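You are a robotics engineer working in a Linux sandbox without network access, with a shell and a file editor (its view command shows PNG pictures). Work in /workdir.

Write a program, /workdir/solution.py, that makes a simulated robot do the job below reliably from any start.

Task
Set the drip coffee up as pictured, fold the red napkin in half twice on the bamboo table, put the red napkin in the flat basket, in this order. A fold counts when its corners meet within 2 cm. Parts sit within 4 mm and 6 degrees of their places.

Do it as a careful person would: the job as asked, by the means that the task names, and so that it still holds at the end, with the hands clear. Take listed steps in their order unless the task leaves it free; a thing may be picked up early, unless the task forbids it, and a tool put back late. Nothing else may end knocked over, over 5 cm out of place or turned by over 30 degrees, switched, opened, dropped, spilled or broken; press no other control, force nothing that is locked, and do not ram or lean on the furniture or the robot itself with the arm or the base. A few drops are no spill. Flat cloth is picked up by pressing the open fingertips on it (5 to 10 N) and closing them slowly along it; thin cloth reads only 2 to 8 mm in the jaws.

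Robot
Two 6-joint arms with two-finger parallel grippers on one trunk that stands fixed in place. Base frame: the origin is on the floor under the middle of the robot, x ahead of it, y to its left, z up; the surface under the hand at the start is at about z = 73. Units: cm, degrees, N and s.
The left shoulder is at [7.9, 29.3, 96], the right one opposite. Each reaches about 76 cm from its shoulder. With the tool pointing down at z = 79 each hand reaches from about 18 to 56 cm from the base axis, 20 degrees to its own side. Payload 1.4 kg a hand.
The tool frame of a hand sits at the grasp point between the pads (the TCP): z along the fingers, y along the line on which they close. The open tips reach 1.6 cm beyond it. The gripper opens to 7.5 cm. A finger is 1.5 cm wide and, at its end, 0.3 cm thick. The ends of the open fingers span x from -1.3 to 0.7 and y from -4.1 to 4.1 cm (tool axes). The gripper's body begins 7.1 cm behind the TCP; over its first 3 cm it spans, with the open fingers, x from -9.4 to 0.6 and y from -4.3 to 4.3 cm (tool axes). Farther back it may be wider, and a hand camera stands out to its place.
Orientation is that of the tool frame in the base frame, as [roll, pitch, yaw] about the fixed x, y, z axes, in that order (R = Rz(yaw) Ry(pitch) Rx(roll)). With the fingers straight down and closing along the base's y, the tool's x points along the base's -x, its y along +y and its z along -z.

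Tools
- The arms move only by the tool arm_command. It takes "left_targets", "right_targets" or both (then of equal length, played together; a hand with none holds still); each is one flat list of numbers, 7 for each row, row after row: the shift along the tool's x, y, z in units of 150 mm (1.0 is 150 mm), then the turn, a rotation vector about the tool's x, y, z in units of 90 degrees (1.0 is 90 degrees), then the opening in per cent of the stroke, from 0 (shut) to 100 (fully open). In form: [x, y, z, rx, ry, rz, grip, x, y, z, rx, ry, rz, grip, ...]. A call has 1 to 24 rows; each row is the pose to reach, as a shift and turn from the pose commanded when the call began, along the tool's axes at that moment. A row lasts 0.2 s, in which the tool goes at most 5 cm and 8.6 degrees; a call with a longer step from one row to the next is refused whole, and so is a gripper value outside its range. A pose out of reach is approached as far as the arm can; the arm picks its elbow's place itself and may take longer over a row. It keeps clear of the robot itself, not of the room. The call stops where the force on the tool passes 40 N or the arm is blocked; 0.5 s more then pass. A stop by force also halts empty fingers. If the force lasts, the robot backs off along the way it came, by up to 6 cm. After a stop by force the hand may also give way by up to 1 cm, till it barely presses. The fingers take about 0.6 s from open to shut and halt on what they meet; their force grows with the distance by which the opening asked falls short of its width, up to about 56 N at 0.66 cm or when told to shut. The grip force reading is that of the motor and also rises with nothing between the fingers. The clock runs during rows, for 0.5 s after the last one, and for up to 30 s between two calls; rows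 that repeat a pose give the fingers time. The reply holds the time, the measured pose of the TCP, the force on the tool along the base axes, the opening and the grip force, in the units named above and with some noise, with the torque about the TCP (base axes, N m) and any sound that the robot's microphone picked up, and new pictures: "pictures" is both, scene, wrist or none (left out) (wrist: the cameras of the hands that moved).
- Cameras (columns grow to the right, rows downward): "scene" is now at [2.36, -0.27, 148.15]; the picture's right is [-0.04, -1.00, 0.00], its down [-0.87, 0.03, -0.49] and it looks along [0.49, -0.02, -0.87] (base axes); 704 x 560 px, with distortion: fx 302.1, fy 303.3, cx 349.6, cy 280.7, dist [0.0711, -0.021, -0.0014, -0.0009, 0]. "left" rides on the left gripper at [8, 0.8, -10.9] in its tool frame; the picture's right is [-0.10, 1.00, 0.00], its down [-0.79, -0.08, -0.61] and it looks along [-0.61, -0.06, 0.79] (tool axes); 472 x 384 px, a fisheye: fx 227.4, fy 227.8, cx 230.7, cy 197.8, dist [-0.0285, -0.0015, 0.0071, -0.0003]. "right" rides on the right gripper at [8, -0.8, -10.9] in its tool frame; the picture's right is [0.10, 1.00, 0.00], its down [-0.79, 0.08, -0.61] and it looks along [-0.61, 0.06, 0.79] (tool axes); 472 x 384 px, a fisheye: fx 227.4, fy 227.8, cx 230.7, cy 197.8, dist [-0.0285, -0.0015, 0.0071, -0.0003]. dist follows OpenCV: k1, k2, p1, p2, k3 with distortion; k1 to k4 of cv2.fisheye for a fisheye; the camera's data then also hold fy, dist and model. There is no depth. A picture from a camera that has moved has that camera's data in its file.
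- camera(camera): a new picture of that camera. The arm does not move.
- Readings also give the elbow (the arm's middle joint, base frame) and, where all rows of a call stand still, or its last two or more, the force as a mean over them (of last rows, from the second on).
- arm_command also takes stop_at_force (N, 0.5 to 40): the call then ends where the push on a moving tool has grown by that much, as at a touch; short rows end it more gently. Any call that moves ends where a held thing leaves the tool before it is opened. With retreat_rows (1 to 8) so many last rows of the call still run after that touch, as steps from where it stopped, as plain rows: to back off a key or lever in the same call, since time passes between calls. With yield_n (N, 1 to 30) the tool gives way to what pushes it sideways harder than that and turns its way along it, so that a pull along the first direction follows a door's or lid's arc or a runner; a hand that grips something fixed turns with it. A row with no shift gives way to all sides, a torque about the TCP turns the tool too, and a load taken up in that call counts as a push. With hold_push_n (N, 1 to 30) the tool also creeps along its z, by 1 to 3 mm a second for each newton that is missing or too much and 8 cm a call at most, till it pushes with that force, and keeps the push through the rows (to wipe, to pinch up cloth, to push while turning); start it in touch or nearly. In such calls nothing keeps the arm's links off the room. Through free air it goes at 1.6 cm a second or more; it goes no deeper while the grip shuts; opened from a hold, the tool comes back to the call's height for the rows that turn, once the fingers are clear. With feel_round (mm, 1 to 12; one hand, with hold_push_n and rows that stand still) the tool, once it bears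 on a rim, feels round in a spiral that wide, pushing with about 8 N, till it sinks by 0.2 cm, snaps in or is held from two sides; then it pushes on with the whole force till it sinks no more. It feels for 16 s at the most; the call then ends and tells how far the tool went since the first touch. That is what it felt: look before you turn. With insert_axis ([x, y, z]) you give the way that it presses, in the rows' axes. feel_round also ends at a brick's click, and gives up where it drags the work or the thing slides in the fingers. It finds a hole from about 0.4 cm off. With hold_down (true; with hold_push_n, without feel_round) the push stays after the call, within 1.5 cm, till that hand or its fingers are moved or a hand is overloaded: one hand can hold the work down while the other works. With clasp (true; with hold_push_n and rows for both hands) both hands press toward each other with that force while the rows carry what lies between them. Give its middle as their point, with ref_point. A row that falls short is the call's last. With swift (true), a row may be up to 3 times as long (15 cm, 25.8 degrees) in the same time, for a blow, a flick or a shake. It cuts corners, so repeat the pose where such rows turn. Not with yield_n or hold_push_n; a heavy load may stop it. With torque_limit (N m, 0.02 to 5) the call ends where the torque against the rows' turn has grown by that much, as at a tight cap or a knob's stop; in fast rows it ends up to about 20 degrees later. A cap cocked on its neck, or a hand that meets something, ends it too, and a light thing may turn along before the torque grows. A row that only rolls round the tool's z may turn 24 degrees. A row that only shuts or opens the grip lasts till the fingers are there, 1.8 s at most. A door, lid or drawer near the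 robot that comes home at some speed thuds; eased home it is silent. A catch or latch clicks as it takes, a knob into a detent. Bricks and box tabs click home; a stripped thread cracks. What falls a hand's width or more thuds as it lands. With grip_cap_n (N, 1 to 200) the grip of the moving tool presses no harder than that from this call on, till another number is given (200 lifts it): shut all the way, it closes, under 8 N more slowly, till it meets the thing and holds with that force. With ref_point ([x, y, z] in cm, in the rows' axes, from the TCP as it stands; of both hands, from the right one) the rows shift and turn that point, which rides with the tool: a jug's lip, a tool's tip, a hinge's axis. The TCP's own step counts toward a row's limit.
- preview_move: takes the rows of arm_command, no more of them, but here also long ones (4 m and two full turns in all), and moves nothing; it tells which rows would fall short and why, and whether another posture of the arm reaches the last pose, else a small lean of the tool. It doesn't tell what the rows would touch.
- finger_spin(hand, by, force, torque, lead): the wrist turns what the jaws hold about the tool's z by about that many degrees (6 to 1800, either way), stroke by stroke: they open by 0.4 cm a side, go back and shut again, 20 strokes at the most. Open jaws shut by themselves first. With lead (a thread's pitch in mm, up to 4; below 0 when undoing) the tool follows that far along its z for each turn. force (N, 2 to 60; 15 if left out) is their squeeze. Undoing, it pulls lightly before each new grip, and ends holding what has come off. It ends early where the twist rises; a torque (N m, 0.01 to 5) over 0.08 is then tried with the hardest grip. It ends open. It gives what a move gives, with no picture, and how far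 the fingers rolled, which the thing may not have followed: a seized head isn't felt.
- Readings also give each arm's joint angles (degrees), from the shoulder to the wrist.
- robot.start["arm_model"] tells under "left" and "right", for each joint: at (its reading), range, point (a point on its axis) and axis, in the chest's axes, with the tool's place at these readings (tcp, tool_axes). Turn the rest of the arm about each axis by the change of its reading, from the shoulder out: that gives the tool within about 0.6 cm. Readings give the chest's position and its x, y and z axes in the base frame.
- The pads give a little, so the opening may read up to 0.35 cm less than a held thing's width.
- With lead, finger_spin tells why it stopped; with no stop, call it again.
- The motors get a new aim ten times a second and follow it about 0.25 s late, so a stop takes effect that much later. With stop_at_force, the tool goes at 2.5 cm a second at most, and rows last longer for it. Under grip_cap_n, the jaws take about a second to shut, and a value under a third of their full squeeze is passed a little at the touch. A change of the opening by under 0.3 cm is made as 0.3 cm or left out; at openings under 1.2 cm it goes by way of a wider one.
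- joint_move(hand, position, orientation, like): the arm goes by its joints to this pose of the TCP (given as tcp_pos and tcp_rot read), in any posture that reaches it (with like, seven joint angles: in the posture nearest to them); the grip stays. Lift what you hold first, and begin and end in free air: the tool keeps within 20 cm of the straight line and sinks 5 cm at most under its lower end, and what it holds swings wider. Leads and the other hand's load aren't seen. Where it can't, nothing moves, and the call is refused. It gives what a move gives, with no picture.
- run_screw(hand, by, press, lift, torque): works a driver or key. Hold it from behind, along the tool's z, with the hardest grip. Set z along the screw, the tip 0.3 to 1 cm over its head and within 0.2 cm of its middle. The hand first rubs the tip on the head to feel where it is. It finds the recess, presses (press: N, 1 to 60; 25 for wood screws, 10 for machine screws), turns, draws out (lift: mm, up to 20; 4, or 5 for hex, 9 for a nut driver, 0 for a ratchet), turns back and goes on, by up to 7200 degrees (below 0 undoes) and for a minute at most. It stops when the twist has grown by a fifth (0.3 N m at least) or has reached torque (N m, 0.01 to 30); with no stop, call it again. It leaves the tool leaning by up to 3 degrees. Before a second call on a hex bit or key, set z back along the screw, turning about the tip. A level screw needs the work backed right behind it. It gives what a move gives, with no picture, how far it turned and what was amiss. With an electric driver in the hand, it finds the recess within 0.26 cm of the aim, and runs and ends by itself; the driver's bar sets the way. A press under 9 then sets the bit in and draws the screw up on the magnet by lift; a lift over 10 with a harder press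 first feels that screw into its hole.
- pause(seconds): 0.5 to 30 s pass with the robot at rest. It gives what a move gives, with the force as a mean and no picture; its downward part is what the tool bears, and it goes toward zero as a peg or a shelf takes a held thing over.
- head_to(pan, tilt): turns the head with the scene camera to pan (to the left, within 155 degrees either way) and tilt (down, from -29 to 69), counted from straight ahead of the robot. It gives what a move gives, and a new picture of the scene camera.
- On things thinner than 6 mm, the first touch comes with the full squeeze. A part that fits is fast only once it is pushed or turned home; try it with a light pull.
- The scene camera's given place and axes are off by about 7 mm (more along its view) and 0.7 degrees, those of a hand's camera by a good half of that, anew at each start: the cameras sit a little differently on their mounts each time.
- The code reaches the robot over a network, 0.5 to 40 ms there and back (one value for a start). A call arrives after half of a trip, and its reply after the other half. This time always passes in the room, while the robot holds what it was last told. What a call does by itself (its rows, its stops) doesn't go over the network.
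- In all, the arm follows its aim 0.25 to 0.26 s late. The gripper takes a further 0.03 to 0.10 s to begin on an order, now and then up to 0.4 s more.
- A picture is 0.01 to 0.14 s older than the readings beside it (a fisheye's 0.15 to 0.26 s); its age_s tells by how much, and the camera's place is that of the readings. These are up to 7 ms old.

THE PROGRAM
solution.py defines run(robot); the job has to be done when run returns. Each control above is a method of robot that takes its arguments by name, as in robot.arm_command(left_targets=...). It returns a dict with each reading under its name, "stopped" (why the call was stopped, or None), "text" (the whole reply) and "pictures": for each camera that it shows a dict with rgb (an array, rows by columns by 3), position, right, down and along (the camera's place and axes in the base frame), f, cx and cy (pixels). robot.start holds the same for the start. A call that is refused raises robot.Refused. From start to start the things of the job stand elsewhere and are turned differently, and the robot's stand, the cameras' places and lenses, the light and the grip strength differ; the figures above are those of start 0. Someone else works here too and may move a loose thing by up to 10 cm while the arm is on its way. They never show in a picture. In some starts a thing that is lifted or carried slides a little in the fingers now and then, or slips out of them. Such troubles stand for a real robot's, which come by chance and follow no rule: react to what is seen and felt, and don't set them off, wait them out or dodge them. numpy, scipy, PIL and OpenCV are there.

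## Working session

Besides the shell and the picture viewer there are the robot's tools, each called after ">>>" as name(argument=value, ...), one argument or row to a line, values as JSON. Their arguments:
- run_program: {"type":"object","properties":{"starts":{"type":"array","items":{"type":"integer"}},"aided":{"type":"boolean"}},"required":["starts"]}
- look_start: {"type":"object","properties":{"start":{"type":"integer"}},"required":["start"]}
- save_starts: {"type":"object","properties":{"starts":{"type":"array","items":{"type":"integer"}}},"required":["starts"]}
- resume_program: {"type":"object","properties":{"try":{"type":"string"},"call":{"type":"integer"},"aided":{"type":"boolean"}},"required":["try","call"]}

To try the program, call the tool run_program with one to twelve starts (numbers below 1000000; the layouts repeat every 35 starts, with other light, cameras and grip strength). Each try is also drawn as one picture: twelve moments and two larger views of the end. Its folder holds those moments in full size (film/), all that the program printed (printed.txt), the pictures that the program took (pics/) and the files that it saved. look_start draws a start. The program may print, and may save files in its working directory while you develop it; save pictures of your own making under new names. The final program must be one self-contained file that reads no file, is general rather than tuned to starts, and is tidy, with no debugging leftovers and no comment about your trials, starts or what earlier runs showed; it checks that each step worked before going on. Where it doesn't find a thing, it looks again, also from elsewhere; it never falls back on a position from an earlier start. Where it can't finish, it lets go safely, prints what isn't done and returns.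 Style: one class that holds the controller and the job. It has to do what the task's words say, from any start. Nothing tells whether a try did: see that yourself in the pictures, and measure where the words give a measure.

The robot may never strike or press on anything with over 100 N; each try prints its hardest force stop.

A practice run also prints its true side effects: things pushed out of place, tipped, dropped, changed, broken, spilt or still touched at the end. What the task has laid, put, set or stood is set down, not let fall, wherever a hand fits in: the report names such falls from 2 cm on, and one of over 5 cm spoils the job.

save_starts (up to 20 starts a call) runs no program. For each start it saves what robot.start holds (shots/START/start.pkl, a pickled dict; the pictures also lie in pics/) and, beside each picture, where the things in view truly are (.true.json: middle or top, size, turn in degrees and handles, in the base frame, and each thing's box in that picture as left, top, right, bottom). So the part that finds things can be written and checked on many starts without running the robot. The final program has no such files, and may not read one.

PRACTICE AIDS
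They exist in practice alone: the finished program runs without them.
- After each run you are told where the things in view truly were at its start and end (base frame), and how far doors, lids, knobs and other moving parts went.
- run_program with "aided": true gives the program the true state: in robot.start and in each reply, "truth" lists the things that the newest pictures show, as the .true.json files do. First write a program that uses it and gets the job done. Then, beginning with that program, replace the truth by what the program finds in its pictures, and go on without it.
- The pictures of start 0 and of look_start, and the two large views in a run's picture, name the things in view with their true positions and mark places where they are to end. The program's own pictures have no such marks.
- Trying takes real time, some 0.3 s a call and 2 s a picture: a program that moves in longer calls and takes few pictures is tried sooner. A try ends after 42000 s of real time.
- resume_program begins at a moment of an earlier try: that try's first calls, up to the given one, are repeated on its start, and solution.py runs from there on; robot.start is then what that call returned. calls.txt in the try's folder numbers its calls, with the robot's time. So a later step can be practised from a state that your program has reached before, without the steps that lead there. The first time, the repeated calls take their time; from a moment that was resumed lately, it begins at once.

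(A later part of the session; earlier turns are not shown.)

View /workdir/tmp/a.png

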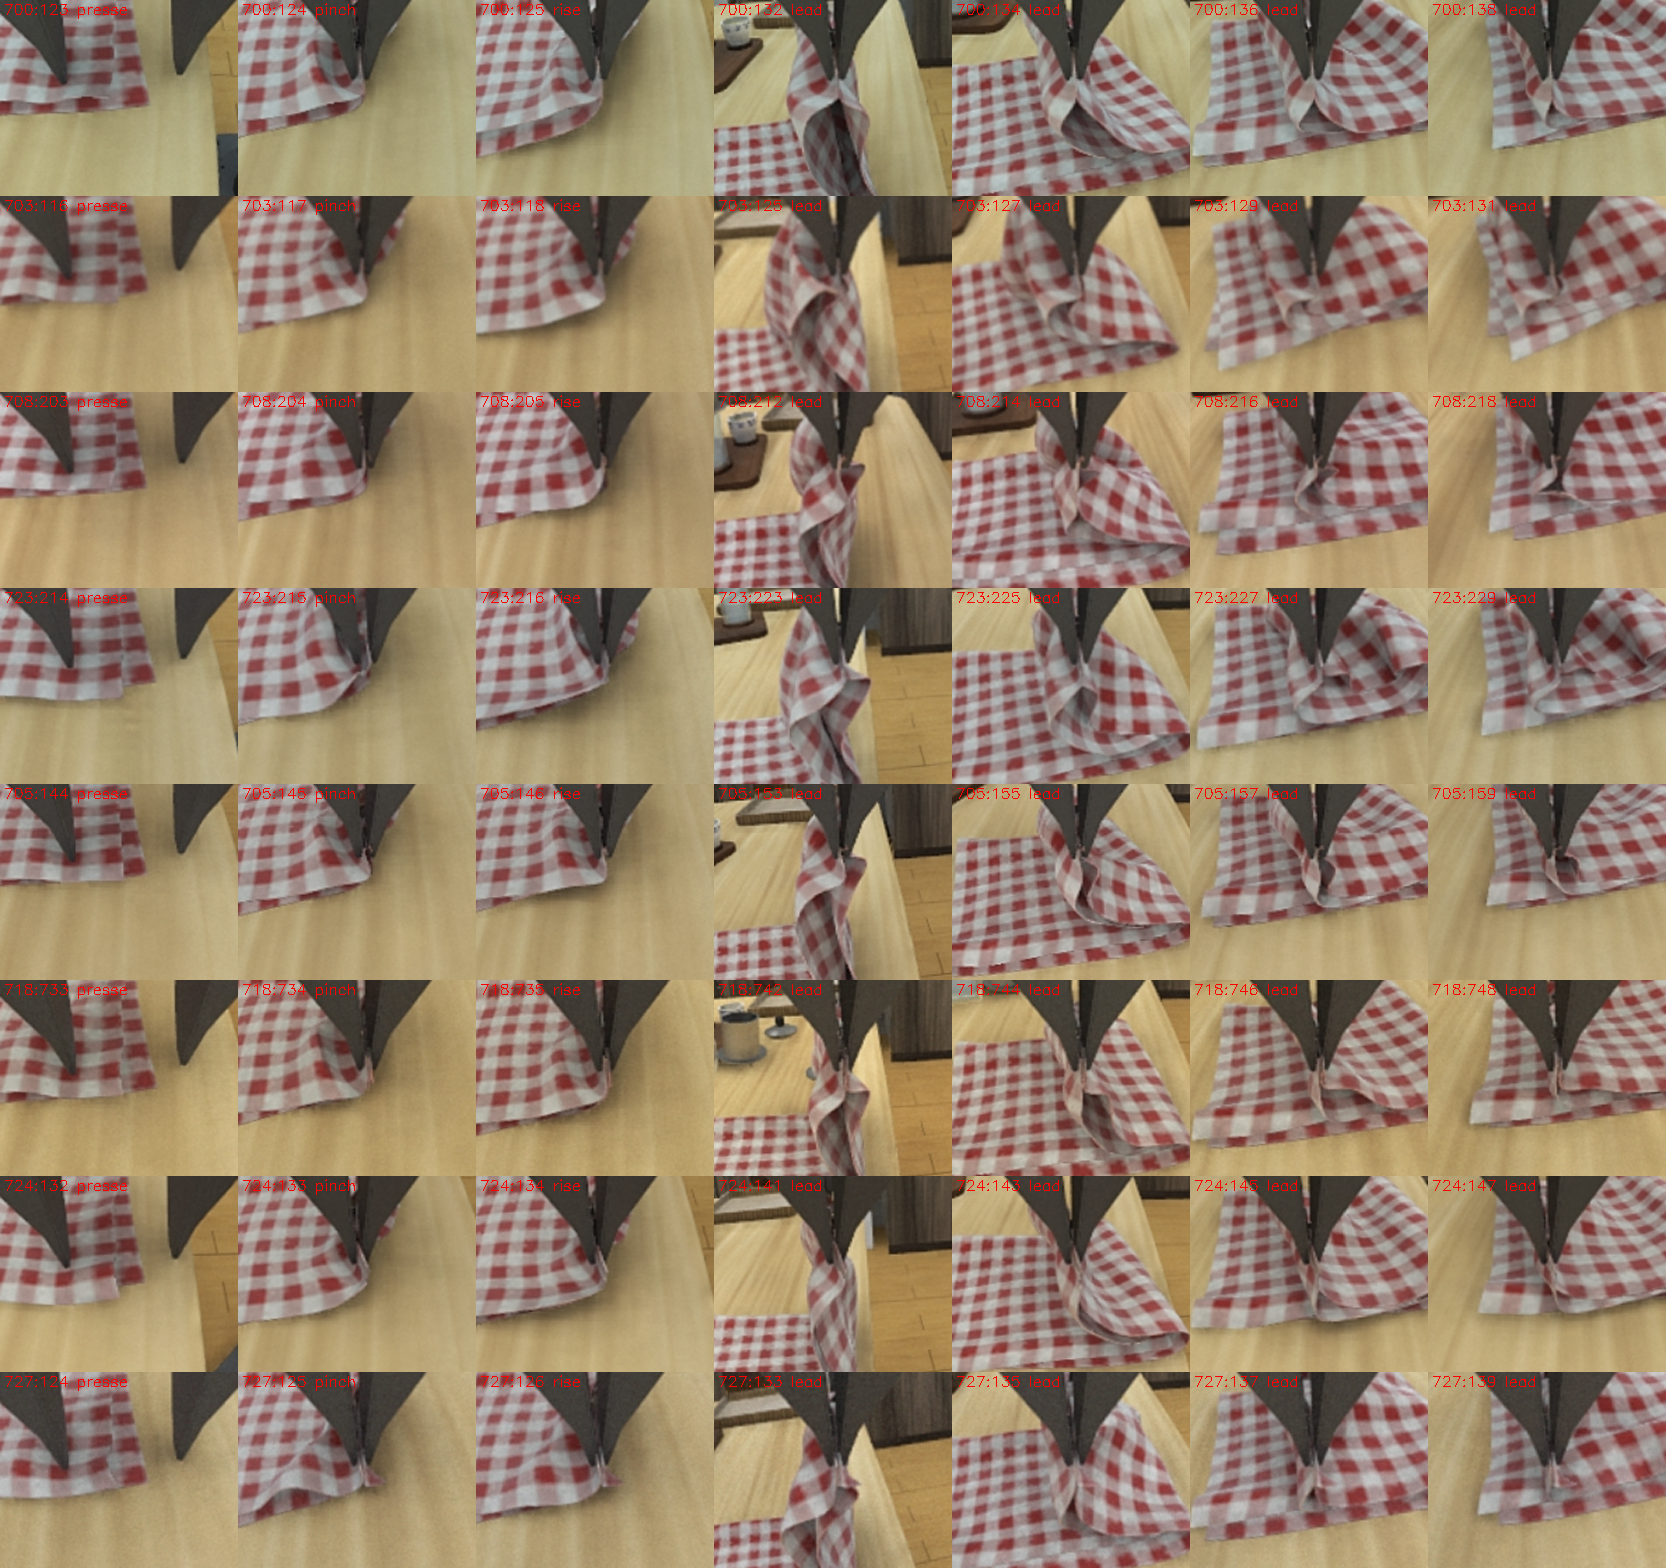

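```bash
cd /workdir && wc -l src/*.py tmp/x2.py tmp/dbg.py && cat build.sh && cat tmp/x2.py && cat tmp/dbg.py
```

```text
  159 src/10_geom.py
   80 src/20_shapes.py
  233 src/30_vision.py
   88 src/35_search.py
  213 src/40_plan.py
   76 src/45_cloth.py
  348 src/50_class.py
  165 src/60_coffee.py
  310 src/70_napkin.py
   58 src/80_run.py
   34 tmp/x2.py
   55 tmp/dbg.py
 1819 total
#!/bin/bash
cd /workdir; cat src/[0-9]*.py > tmp/core.py
cp tmp/core.py solution.py; for f in "$@"; do cat tmp/$f.py >> solution.py; done
python3 -c "import ast;ast.parse(open('/workdir/solution.py').read())"

import os
K=os.getcwd().split('start')[-1]
V=dict(levels=8,slack=.25,force=8,force2=6,share=.2,follow=.4,margin=3.7,gap1=5,deep1=3.5,hold1=(5.1,3.0),inset1=(1.4,1.2),bias1=(.3,.85),low1=3,thick=.15,order2=[['right'],['left']],open1=3,fore1=.6,lift1=0,up2=13,up3=22,wait2=1.3,lean2=44,out2=(0,-.3),gap2=5,deep2=3.3,inset2=(1.7,1.6),far=47,over2=0,low2=1.6,way2=((-7,6.5),(-3,2.6)),open2=4,fore2=.6,smooth=('left','right'),behind=5.8,past=.6,inset4=.3,lean4=4,roll4=2.5,inset3=7,z3=2.5,z4=4.5,low3=2.3,speed3=1.5,deep3=4.6,gap3=6.2,coffee=1,stop=4)
V.update(VARS.get(int(K.split('_')[0]),{}))
def tc(s): return np.array(s.truth['red napkin']['own_corners'])
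_obs=Dbg.observe
def obs(s,c,p):
    r=_obs(s,c,p)
    if 'red napkin' in s.truth and 'tea' in s.placed:
        C=tc(s);s.P('    NAP',s.nobs-1,c[0],*(C-[0,0,73]),s.truth['red napkin'].get('lies_open'))
    return r
Dbg.observe=obs
def spot(s,hand,frame,side,within):
    f=Job.spot_corner(s,hand,frame,side,within);s.P('    hem',hand[0],within,'from',frame[:2,3],'by',f);return f
Dbg.spot_corner=spot
def pressed(s,frames,held,deep,force):
    Job.pressed(s,frames,held,deep,force)
    for h,f in frames.items():
        t=invert(f)@s.tool(h);s.P('@ pressed',h[0],'obs',s.nobs-1,'miss',held[h]-deep[h],'z %.2f'%carry(t,TIPS)[2],'roll %.1f'%(np.degrees(t[2,1])*np.sign(t[0,1])),s.tilts.get(h))
Dbg.pressed=pressed
Dbg.levelled=lambda s,w,g,r:s.P('@ level',*['%s %.2f F%.0f>%.1f'%(h[0],s.lever(h,w[h])/g*2,s.reading[h+'_force'][2],r[h]) for h in r])
_att=Job.attempt
def att(s,step,*a):
    if step.__name__=='begin': s.P(VARS.get(int(K.split('_')[0])))
    r=_att(s,step,*a)
    if not r: s.P('FAILED',step.__name__,*a)
    if a==('tea',): s.P('COFFEE DONE at call',s.n);pickle.dump(s.state(),open('coffee.pkl','wb'))
    if not r and step.__name__ in('place','make_room'):
        with contextlib.suppress(RuntimeError): s.release()
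        if a: s.placed.append(a[0]);s.missed.discard(a[0])
        return True
    return r
Dbg.attempt=att


# ======== DEBUG WRAPPER (development only)
import pickle, time, sys, traceback, copy
np.set_printoptions(precision=2, suppress=True, linewidth=220)
NM = {'server': 'coffee server', 'basket': 'flat basket', 'phin': 'phin cup', 'tea': 'small tea cup', 'pot': 'milk pot', 'lid': 'phin lid', 'press': 'phin press', 'tumbler': 'small tumbler'}
_fit = fit_edges
SHARES = []
def fit_edges(*a):
    r = _fit(*a); SHARES.append(r[1]); return r
class Dbg(Job):
    def __init__(s, robot):
        s.f = open('out.txt', 'w'); s.pk = open('log.pkl', 'wb'); s.truth = {}; s.n = 0; s.nobs = 0; s.t0 = time.time()
        Job.__init__(s, robot); s.take_truth(robot.start)
    def P(s, *a): print(*a, file=s.f, flush=True)
    def take_truth(s, r):
        for t in r.get('truth') or []: s.truth[t['name']] = t
    def where(s): return '>'.join(f.name for f in traceback.extract_stack() if f.name in Job.__dict__ and f.name not in ('run', 'note', 'play', 'glide', 'attempt', 'place', 'step', 'observe', 'go', 'fold', 'stow', 'glance'))[-60:]
    def state(s): return copy.deepcopy({k: v for k, v in s.__dict__.items() if k not in ('robot', 'f', 'pk', 'pictures', 'reading')} | {'reading': {k: v for k, v in s.reading.items() if k not in ('pictures', 'text')}})
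    def note(s, r):
        s.n += 1; s.take_truth(r); Job.note(s, r)
    def play(s, rows, look=False, **o):
        try: return Job.play(s, rows, look, **o)
        finally: s.report(rows)
    def report(s, rows):
        r = s.reading
        for h in rows:
            s.P('#%d t%.0f w%.0f' % (s.n, r['clock'], time.time() - s.t0), s.where(), h[0], len(rows[h]), s.tool(h)[:3, 3], 'lag', (s.read(h) - s.aim[h])[:3, 3], 'F', r[h + '_force'], 'gap', r[h + '_finger_gap'], r[h + '_finger_force'], (r['stopped'] or ''.join(str(v) for k, v in r.items() if 'out of reach' in k))[:90])
    def see(s, c, name):
        k = len(SHARES); r = Job.see(s, c, name)
        if SHARES[k:]: s.line += ' %s%s%s' % (name[:3], {True: ':', False: '!', None: '?'}[r], '/'.join('%d' % (100 * v) for v in SHARES[k:]))
        return r
    def observe(s, c, p):
        pickle.dump(dict(i=s.nobs, n=s.n, where=s.where(), cam=c, pic={k: v for k, v in p.items() if k != 'rgb'}, png=cv2.imencode('.png', p['rgb'])[1], state=s.state()), s.pk); s.pk.flush()
        s.line = ''; r = Job.observe(s, c, p); extra = ''
        for name in STACKING:
            if name in s.anchor and name not in s.placed and all(n in s.anchor for n in supports(name)):
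                d = s.pose(name)[:3, 3] - seat(name, s.poses())[:3, 3]; extra = ' | %s off %s tilt %.1f' % (name, d, s.off_seat(name)[2])
                sup = STACKING[name][0]
                if NM[name] in s.truth and NM[sup] in s.truth:
                    def mid(n): return carry(s.pose(n), [0, 0, {'server': .95}.get(n) or max(b[2] for b in BODIES[n]) / 2])
                    extra += ' ERR %s ttilt %s' % (mid(name) - mid(sup) - np.subtract(s.truth[NM[name]]['centre'], s.truth[NM[sup]]['centre']), s.truth[NM[name]].get('tilt'))
                break
        s.P('  obs%d' % s.nobs, c[0], s.line, extra); s.nobs += 1
        return r
def run(robot):
    j = Dbg(robot); import builtins
    def pr(*a, **k):
        if 'file' not in k: j.P('>>', *a)
        else: builtins.print(*a, **k)
    globals()['print'] = pr
    try: j.run()
    except Exception:
        j.P(traceback.format_exc()); print(traceback.format_exc()[-100:])
    j.P('END', j.n, time.process_time())
```

```bash
cd /workdir && cat src/70_napkin.py
```

```text
    # ------------------------------------------------------------ the napkin

    def find_napkin(self, yaw=0):
        """Looks the table over and finds the napkin; returns its length along yaw and its width."""
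        self.survey()
        picture, eye = self.pictures['scene'], self.eye('scene')
        spots = cloth_spots(picture, eye)
        if len(spots) * PITCH ** 2 < 100:
            raise RuntimeError('not found: napkin')
        self.corners, frame = cloth_corners(spots, yaw)
        self.cloth, self.edge = spots[::7], self.edge or table_edge(picture, eye, frame[1, 3])
        return np.ptp(carry(invert(frame), spots)[:, :2], axis=0)

    def fit_open_napkin(self):
        for quarter in range(4):
            yaw = heading(self.corners[2:].sum(0) - self.corners[:2].sum(0)) + 90 * quarter
            self.put('napkin', flat_frame(self.cloth.mean(0), yaw), [0.5, 0.5, 0.02, 0.1, 0.1, 2])
            if self.see('scene', 'napkin'):
                self.corners = np.roll(carry(self.pose('napkin'), CORNERS), quarter, 0)
                return
        del self.anchor['napkin']

    def spot_corner(self, hand, frame, side, within):
        """The shift that puts a frame on a corner in a hand's last picture, or None. The cloth lies toward x and side."""
        picture, eye = self.pictures[hand], self.eye(hand)
        spots = carry(invert(frame), cloth_spots(picture, eye))[:, :2] * [1, side]
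        spots = spots[(abs(spots - 1.5) < within + 2).all(1)]
        if len(spots) < 40:
            return None
        corner = spots[np.argmin(spots.sum(1))]
        for axis in (0, 1):
            along = spots[abs(spots[:, 1 - axis] - corner[1 - axis] - 1.3) < 0.7]
            corner[axis] = np.quantile(along[:, axis], 0.02) if len(along) else corner[axis]
        found = frame @ shift(corner[0], side * corner[1])
        around = carry(invert(eye) @ found, [[x, side * y, 0] for x, y in itertools.product((-0.9, 0, 1), repeat=2)])
        if abs(corner).max() < within and sample(picture['clear'], project(picture, around)).min() > 0.9:
            return (found - frame)[:3, 3]
        return None

    def track(self, frames, doubts, side):
        """Corrects the hands' frames on two corners; a corner not yet seen moves with the other."""
        steps = {hand: self.spot_corner(hand, frames[hand], side * SIDE[hand], doubt) for hand, doubt in doubts.items()}
        for (hand, step), other in zip(steps.items(), reversed(steps.values())):
            if step is not None:
                frames[hand], doubts[hand] = shift(*step) @ frames[hand], max(doubts[hand] / 2, 1.5)
            elif other is not None and doubts[hand] > 3:
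                frames[hand] = shift(*other) @ frames[hand]
            else:
                doubts[hand] = min(1.5 * doubts[hand], 6)

    def lead(self, *aims, level=(), upright=10, **options):
        """Moves the hands' fingertips through spots, each hand tilted as its reach and the other hand ask."""
        ways = {hand: [] for hand in aims[0]}
        for aim in aims:
            tools, tilts = ease(aim, self.poses(), self.tilts, level, self.tools(), 0, upright)
            self.tilts.update(tilts)
            for hand, way in ways.items():
                way.append(self.reading_for(hand, tools[hand]))
        if not self.glide(ways, **options):
            for hand in ways:
                self.settle(hand)
            self.glide({hand: way[-1:] for hand, way in ways.items()}, **options)
            if self.reading['stopped'] or max(norm((tools[hand] - self.tool(hand))[:3, 3]) for hand in ways) > 3:
                raise RuntimeError('the arms did not get to where they were sent')
        return tools

    def press(self, ways, gap, share, force):
        """Presses open fingers on the table and rolls each hand until both bear, the one toward its way the more."""
        rolls, steps = dict.fromkeys(ways, 0.0), dict.fromkeys(ways, 1.2)
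        for tries in range(V['levels']):
            rows = {}
            for hand, roll in rolls.items():
                tips = shift(*carry(self.aim[hand], TIPS)) @ turn(2, heading(ways[hand]))
                rows[hand] = [(tips @ turn(1, roll) @ invert(tips) @ self.aim[hand], gap)] * (5 if tries else 10)
            self.play(rows, hold_push_n=force)
            for hand, before in rolls.items():
                miss = share - self.lever(hand, ways[hand]) / (gap / 2)
                steps[hand] *= 0.6 if miss * before < 0 else 1
                rolls[hand] = np.sign(miss) * steps[hand] * (abs(miss) > 0.5)
            self.levelled(ways, gap, rolls)
            if not any(rolls.values()):
                break
        for hand in (hand for hand, roll in rolls.items() if not roll):
            self.learn(lambda x: self.on_table(hand, ways[hand], x), hand)

    def on_table(self, hand, way, x):
        """The misfit of a pressed hand whose finger toward way stands on the cloth, and the other on the table."""
        tool = self.tool(hand, x)
        roll = np.degrees(tool[2, 1]) * np.sign(tool[:3, 1] @ way)
        return np.array([(carry(tool, TIPS)[2] - TABLE - 0.05) / 0.25, (roll - 1.3) / 1.0])

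    def lever(self, hand, way):
        """How far toward way from the middle of the fingertips the table bears on them."""
        push = np.array(self.reading[hand + '_force'])
        moment = 100 * np.array(self.reading[hand + '_moment']) - np.cross(self.tool(hand)[:3, :3] @ TIPS, push)
        return moment @ np.cross(way, [0, 0, 1]) / max(push[2], 3)

    def levelled(self, *args):
        pass

    def holds_cloth(self, hand):
        return self.gap[hand] == 0 and 0.07 < self.reading[hand + '_finger_gap'] < 1.0 and not self.load(hand)

    def pinch(self, frames, doubts, facings, gap, deep, layers, upright=10):
        """Gathers cloth between the fingers and lifts it a little. Returns where the inner fingers hold it.

        Each hand has a frame with x into the cloth, and a spot deep in that frame.
        """
        def aim(hand):
            return carry(frames[hand], [deep[hand][0] - gap / 2, deep[hand][1], 0]), heading(frames[hand][:2, 0]) + 90 * facings[hand]

        def over(hand, z):
            (spot, yaw), (swing, lean, _) = aim(hand), self.tilts[hand]
            back = z * np.tan(np.radians(lean)) + 0.012 * lean
            return tips_pose(spot + carry(turn(2, yaw + swing), [-back, 0, z]), yaw + swing, lean, -(1 + 0.8 * layers) * facings[hand])

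        def tilt(guesses):
            self.tilts.update(ease({hand: aim(hand) for hand in frames}, self.poses(), guesses, frames, self.tools(), gap, upright)[1])

        height = 0.5 * layers - 0.3
        tilt(None)
        for hand in frames:
            self.travel(hand, over(hand, 9), gap=gap, look=True)
        for z in (height + 4, height + 1):
            self.track(frames, doubts, 1)
            tilt(self.tilts)
            self.glide({hand: [self.reading_for(hand, over(hand, z))] for hand in frames}, speed=2.0, look=True)
        self.anchor.pop('napkin', None)
        self.track(frames, doubts, 1)
        if max(doubts.values()) >= 6:
            raise RuntimeError("the napkin's corner is not where it was")
        for hand, _ in itertools.product(frames, range(2)):
            if norm((over(hand, height + 0.7) - self.tool(hand))[:2, 3]) > 0.2:
                self.nudge(hand, over(hand, height + 0.7))
        held = {hand: deep[hand] + (carry(self.tool(hand), TIPS) - carry(over(hand, height + 0.7), TIPS)) @ frame[:3, :2]
                for hand, frame in frames.items()}
        self.press({hand: frame[:3, 0] for hand, frame in frames.items()}, gap, V['share'], V['force'])
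        self.pressed(frames, held, deep, V['force'])
        for _ in range(4):
            gaps = {hand: self.reading[hand + '_finger_gap'] for hand in frames}
            shares = [*np.linspace(0, 1, int(max(gaps.values()) / 0.35) + 2)[1:], 1, 1]
            if self.play({hand: [gathering(self.aim[hand], frames[hand][:3, 0], gaps[hand], share, V['thick'] * (layers - 1)) for share in shares]
                          for hand in frames}, look=True, hold_push_n=V['force']):
                break
        self.rise(frames, 3)
        if not all(map(self.holds_cloth, frames)):
            raise RuntimeError('the fingers did not catch the napkin')
        return held

    def pressed(self, frames, held, deep, force):
        self.play({hand: [(self.aim[hand], self.gap[hand])] for hand in frames}, look=True, hold_push_n=force)

    def near_corners(self):
        """A frame in the middle of the near side with x along the napkin, and like frames on that side's ends."""
        yaw = heading(self.corners[2:].sum(0) - self.corners[:2].sum(0))
        return flat_frame(self.corners[:2].mean(0), yaw), {hand: flat_frame(corner, yaw) for hand, corner in zip(SIDE, self.corners)}

    def align(self, tools):
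        for (hand, goal), _ in itertools.product(tools.items(), range(2)):
            if abs(goal - self.tool(hand))[:3, 3].max() > 0.25:
                self.nudge(hand, goal)

    def slacken(self, frames):
        """Shifts the hands' frames toward each other, by more than the taut cloth holds the hands back."""
        way = turn(2, heading((frames['left'] - frames['right'])[:2, 3]))[:3, 0]
        pull = np.mean([side * way @ (self.read(hand) - self.aim[hand])[:3, 3] for hand, side in SIDE.items()])
        for hand, side in SIDE.items():
            frames[hand] = shift(*side * way * (pull + V['slack']) * (pull > 0.15)) @ frames[hand]

    def open_toward(self, hands, way, opening):
        """Opens the fingers that lie toward a way, while the others stay."""
        self.play({hand: [(shift(*way * gap / 2) @ self.aim[hand], gap) for gap in [*np.linspace(0, opening, 5)[1:], opening]]
                   for hand in hands}, look=True)

    def stroke(self, hands, way, opening):
        """Presses shut fingers on the cloth and opens them: one stays, and the other strokes along way."""
        self.play({hand: [(self.aim[hand], 0)] * 10 for hand in hands}, look=True, hold_push_n=V['force2'])
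        gaps = [*np.arange(0.4, opening, 0.4), opening, opening]
        self.play({hand: [(shift(*way * gap / 2) @ self.aim[hand], gap) for gap in gaps] for hand in hands},
                  look=True, hold_push_n=V['force2'])
        self.rise(hands, 4, opening)

    def rise(self, hands, height, gap=0):
        self.glide({hand: [shift(z=height) @ self.aim[hand]] for hand in hands}, gap=gap, speed=1.5, look=True)
        for hand in hands:
            self.settle(hand)

    def smooth(self, hand, corner, facing):
        """Strokes a curled hem flat toward a corner, a frame with x into the cloth."""
        spot, yaw = carry(corner, [V['behind'], SIDE[hand] * -V['inset4'], 0]), heading(corner[:2, 0]) - 90 * facing
        opening = V['behind'] + V['past']
        swing, lean, _ = ease({hand: (spot - corner[:3, 0] * opening / 2, yaw)}, self.poses(), None, [hand], self.tools(), opening, V['lean4'])[1][hand]
        self.tilts[hand] = np.array([swing, lean, 0])
        poses = [tips_pose(spot + carry(turn(2, yaw + swing), [-z * np.tan(np.radians(lean)), 0, z]), yaw + swing, lean, -V['roll4'] * facing)
                 for z in (6, 2.2)]
        self.go(hand, poses[0], gap=0, speed=2.0)
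        self.go(hand, poses[1], speed=1.5, look=True)
        self.align({hand: poses[1]})
        self.stroke([hand], -corner[:3, 0], opening)

    def first_fold(self):
        """Lifts the napkin by its near corners, lays its lower half down and the upper half back on it."""
        def aims(frame, x, z):
            return line_aims(frame, x, z, width, facings)

        def over(x, z):
            return {hand: (carry(frame, [V['hold1'][hand == 'right'] + x, held[hand][1] + V['bias1'][hand == 'right'], z]), heading(site[:2, 0]) + 90) for hand, frame in ends.items()}

        self.fit_open_napkin()
        facings, site = {'left': 1, 'right': 1}, strip_site(self.poses(), self.edge, self.corners[:, 1].max())
        start, frames = self.near_corners()
        held = self.pinch(frames, dict.fromkeys(SIDE, 4), facings, V['gap1'],
                          {hand: (V['deep1'], SIDE[hand] * inset) for hand, inset in zip(SIDE, V['inset1'])}, 1)
        width, hang = norm(self.corners[0] - self.corners[1]) + held['left'][1] - held['right'][1], SQUARE - 2.6
        self.lead(aims(start, 4, 6), aims(start, 7, 17), aims(start, 9, hang + 2), speed=2.0, look=True)
        self.lead(*(aims(blend(start @ shift(9), site @ shift(-2), share), 0, hang + 2) for share in (0.25, 0.5, 0.75, 1)), speed=2.0, look=True)
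        self.lead(aims(site, 3.5, hang - 3), aims(site, 10, hang - 10), aims(site, 17, hang - 17), speed=1.5, look=True)
        ends = {hand: site @ shift(y=-SIDE[hand] * SQUARE / 2) for hand in SIDE}
        doubts = dict.fromkeys(SIDE, 6)
        for x, z in ((8, 8.5), (2, 5), (0, V['low1'])):
            self.track(ends, doubts, 1)
            self.lead(over(x, z), level=SIDE if z < 5 else (), speed=1.5, look=True)
        self.slacken(ends)
        self.align(self.lead(over(0, V['low1']), level=SIDE, speed=1.0))
        self.open_toward(SIDE, -site[:3, 0] * V['fore1'] + [0, 0, V['lift1']], V['open1'])
        self.retire(over(-1.5, 8))

    def second_fold(self):
        """Lifts the strip's near end over to its far end, and smooths the pinched hem down."""
        def over(x, z, hands=SIDE):
            return {hand: (carry(ends[hand], [held[hand][0] - x, -held[hand][1] + SIDE[hand] * V['out2'][hand == 'right'], z]),
                           heading(start[:2, 0]) + 90 * facings[hand]) for hand in hands}

        facings, held = {'left': -1, 'right': 1}, {}
        start, frames = self.near_corners()
        for hand, inset in zip(SIDE, V['inset2']):
            held |= self.pinch({hand: frames[hand]}, {hand: 5}, facings, V['gap2'], {hand: (V['deep2'], SIDE[hand] * inset)}, 2, V['up2'])
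            if hand == 'left':
                spot = np.append(carry(self.tool(hand), TIPS)[:2], TABLE + V['wait2'])
                self.go(hand, tips_pose(spot, heading(start[:2, 0]) - 90, V['lean2']), speed=2.0)
        back = max(self.corners[2:, 0].mean() - max(V['far'], self.edge + 18), 0)
        ends = {hand: flat_frame(corner - back * start[:3, 0], heading(start[:2, 0]) + 180) for hand, corner in zip(SIDE, self.corners[:1:-1])}
        self.lead(over(-20.5, 6), over(-17.5, 10), over(-11, 11), speed=1.5, look=True)
        doubts = dict.fromkeys(SIDE, 7)
        for x, z in (*V['way2'], (V['over2'], V['low2'])):
            self.track(ends, doubts, -1)
            self.lead(over(x, z), level=['left'], upright=V['up3'], speed=1.5, look=True)
        self.slacken(ends)
        for hands in V['order2']:
            self.align(self.lead(over(V['over2'], V['low2'], hands), level=['left'], upright=V['up3'], speed=1.5, look=len(hands) == 1))
            self.open_toward(hands, start[:3, 0] * V['fore2'], V['open2'])
            if 'right' in hands:
                self.retire(over(0, V['low2'] + 4, ['right']))
        self.lead(over(0, V['low2'] + 4, ['left']), speed=2.0, look=True)
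        for hand in V['smooth']:
            if hand == 'right':
                self.lead(over(-2, 8, [hand]))
            self.smooth(hand, ends[hand], facings[hand])
            self.retire(over(0, 7, [hand]))

    def fold(self):
        """Folds the napkin until its outline is that of four layers."""
        for _ in range(3):
            length, width = self.find_napkin()
            if max(length, width) < 21:
                return
            if length < 26 or 21 < width < 26:
                break
            (self.first_fold if width > 21 else self.second_fold)()
        raise RuntimeError('the napkin does not lie fit for folding')

    def retire(self, aims):
        """Takes hands up off the cloth, and then toward their own sides."""
        self.lead(aims, speed=2.0, look=True)
        self.lead({hand: (spot + [0.3 * (35 - spot[0]), -13 * SIDE[hand], 8], 0.6 * yaw) for hand, (spot, yaw) in aims.items()})

    def share_in_basket(self):
        self.find_napkin(20)
        return np.mean(abs(carry(invert(self.pose('basket')), self.cloth)[:, :2]).max(1) < 11)

    def stow(self):
        if self.share_in_basket() < 0.1:
            self.draw_into_basket()
        if self.share_in_basket() < 0.9:
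            raise RuntimeError('the napkin does not lie in the basket')

    def draw_into_basket(self):
        """Draws the folded napkin by its corners over the table and the rim into the basket."""
        def aim(frame, z):
            return {'right': (carry(frame, [0, 0, z]), heading(frame[:2, 0]) - 90)}

        def in_basket(x):
            pose = self.pose('basket')
            return flat_frame(pose[:3, 3], (heading(pose[:2, 0]) + 45) % 90 + 45) @ shift(x, inset - 7.8)

        server = self.pose('server')[:3, 3]
        frames = {'right': flat_frame(self.corners[2], heading(self.corners[1] - self.corners[2]) - 90)}
        deep, inset = self.pinch(frames, {'right': 3}, {'right': -1}, V['gap3'], {'right': (V['deep3'], V['inset3'])}, 4)['right']
        start, end = frames['right'] @ shift(deep, inset), in_basket(deep - 8.6)
        gate = flat_frame([max(min(end[0, 3] - 2 * (7.8 - inset), server[0] - 17), self.edge + 8), server[1] - 6], 90)
        self.lead(aim(flat_frame([gate[0, 3], start[1, 3] - 8], 85), V['z3']), aim(gate, V['z3']), speed=V['speed3'], look=True)
        if 'basket' in self.missed and not self.search('right'):
            raise RuntimeError('the basket has been moved')
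        self.lead(aim(shift(0.45 * (gate - end)[0, 3]) @ in_basket(12), V['z4']), speed=V['speed3'], look=True)
        self.lead(aim(in_basket(deep - 7.6), V['z4']), speed=V['speed3'], look=True)
        end = in_basket(deep - 8.6)
        self.lead(aim(end, V['low3']), level=['right'], speed=1.0, look=True)
        self.open_toward(['right'], -end[:3, 0] * 0.6, 3.0)
        self.lead(aim(end, 9), speed=1.5, look=True)
```

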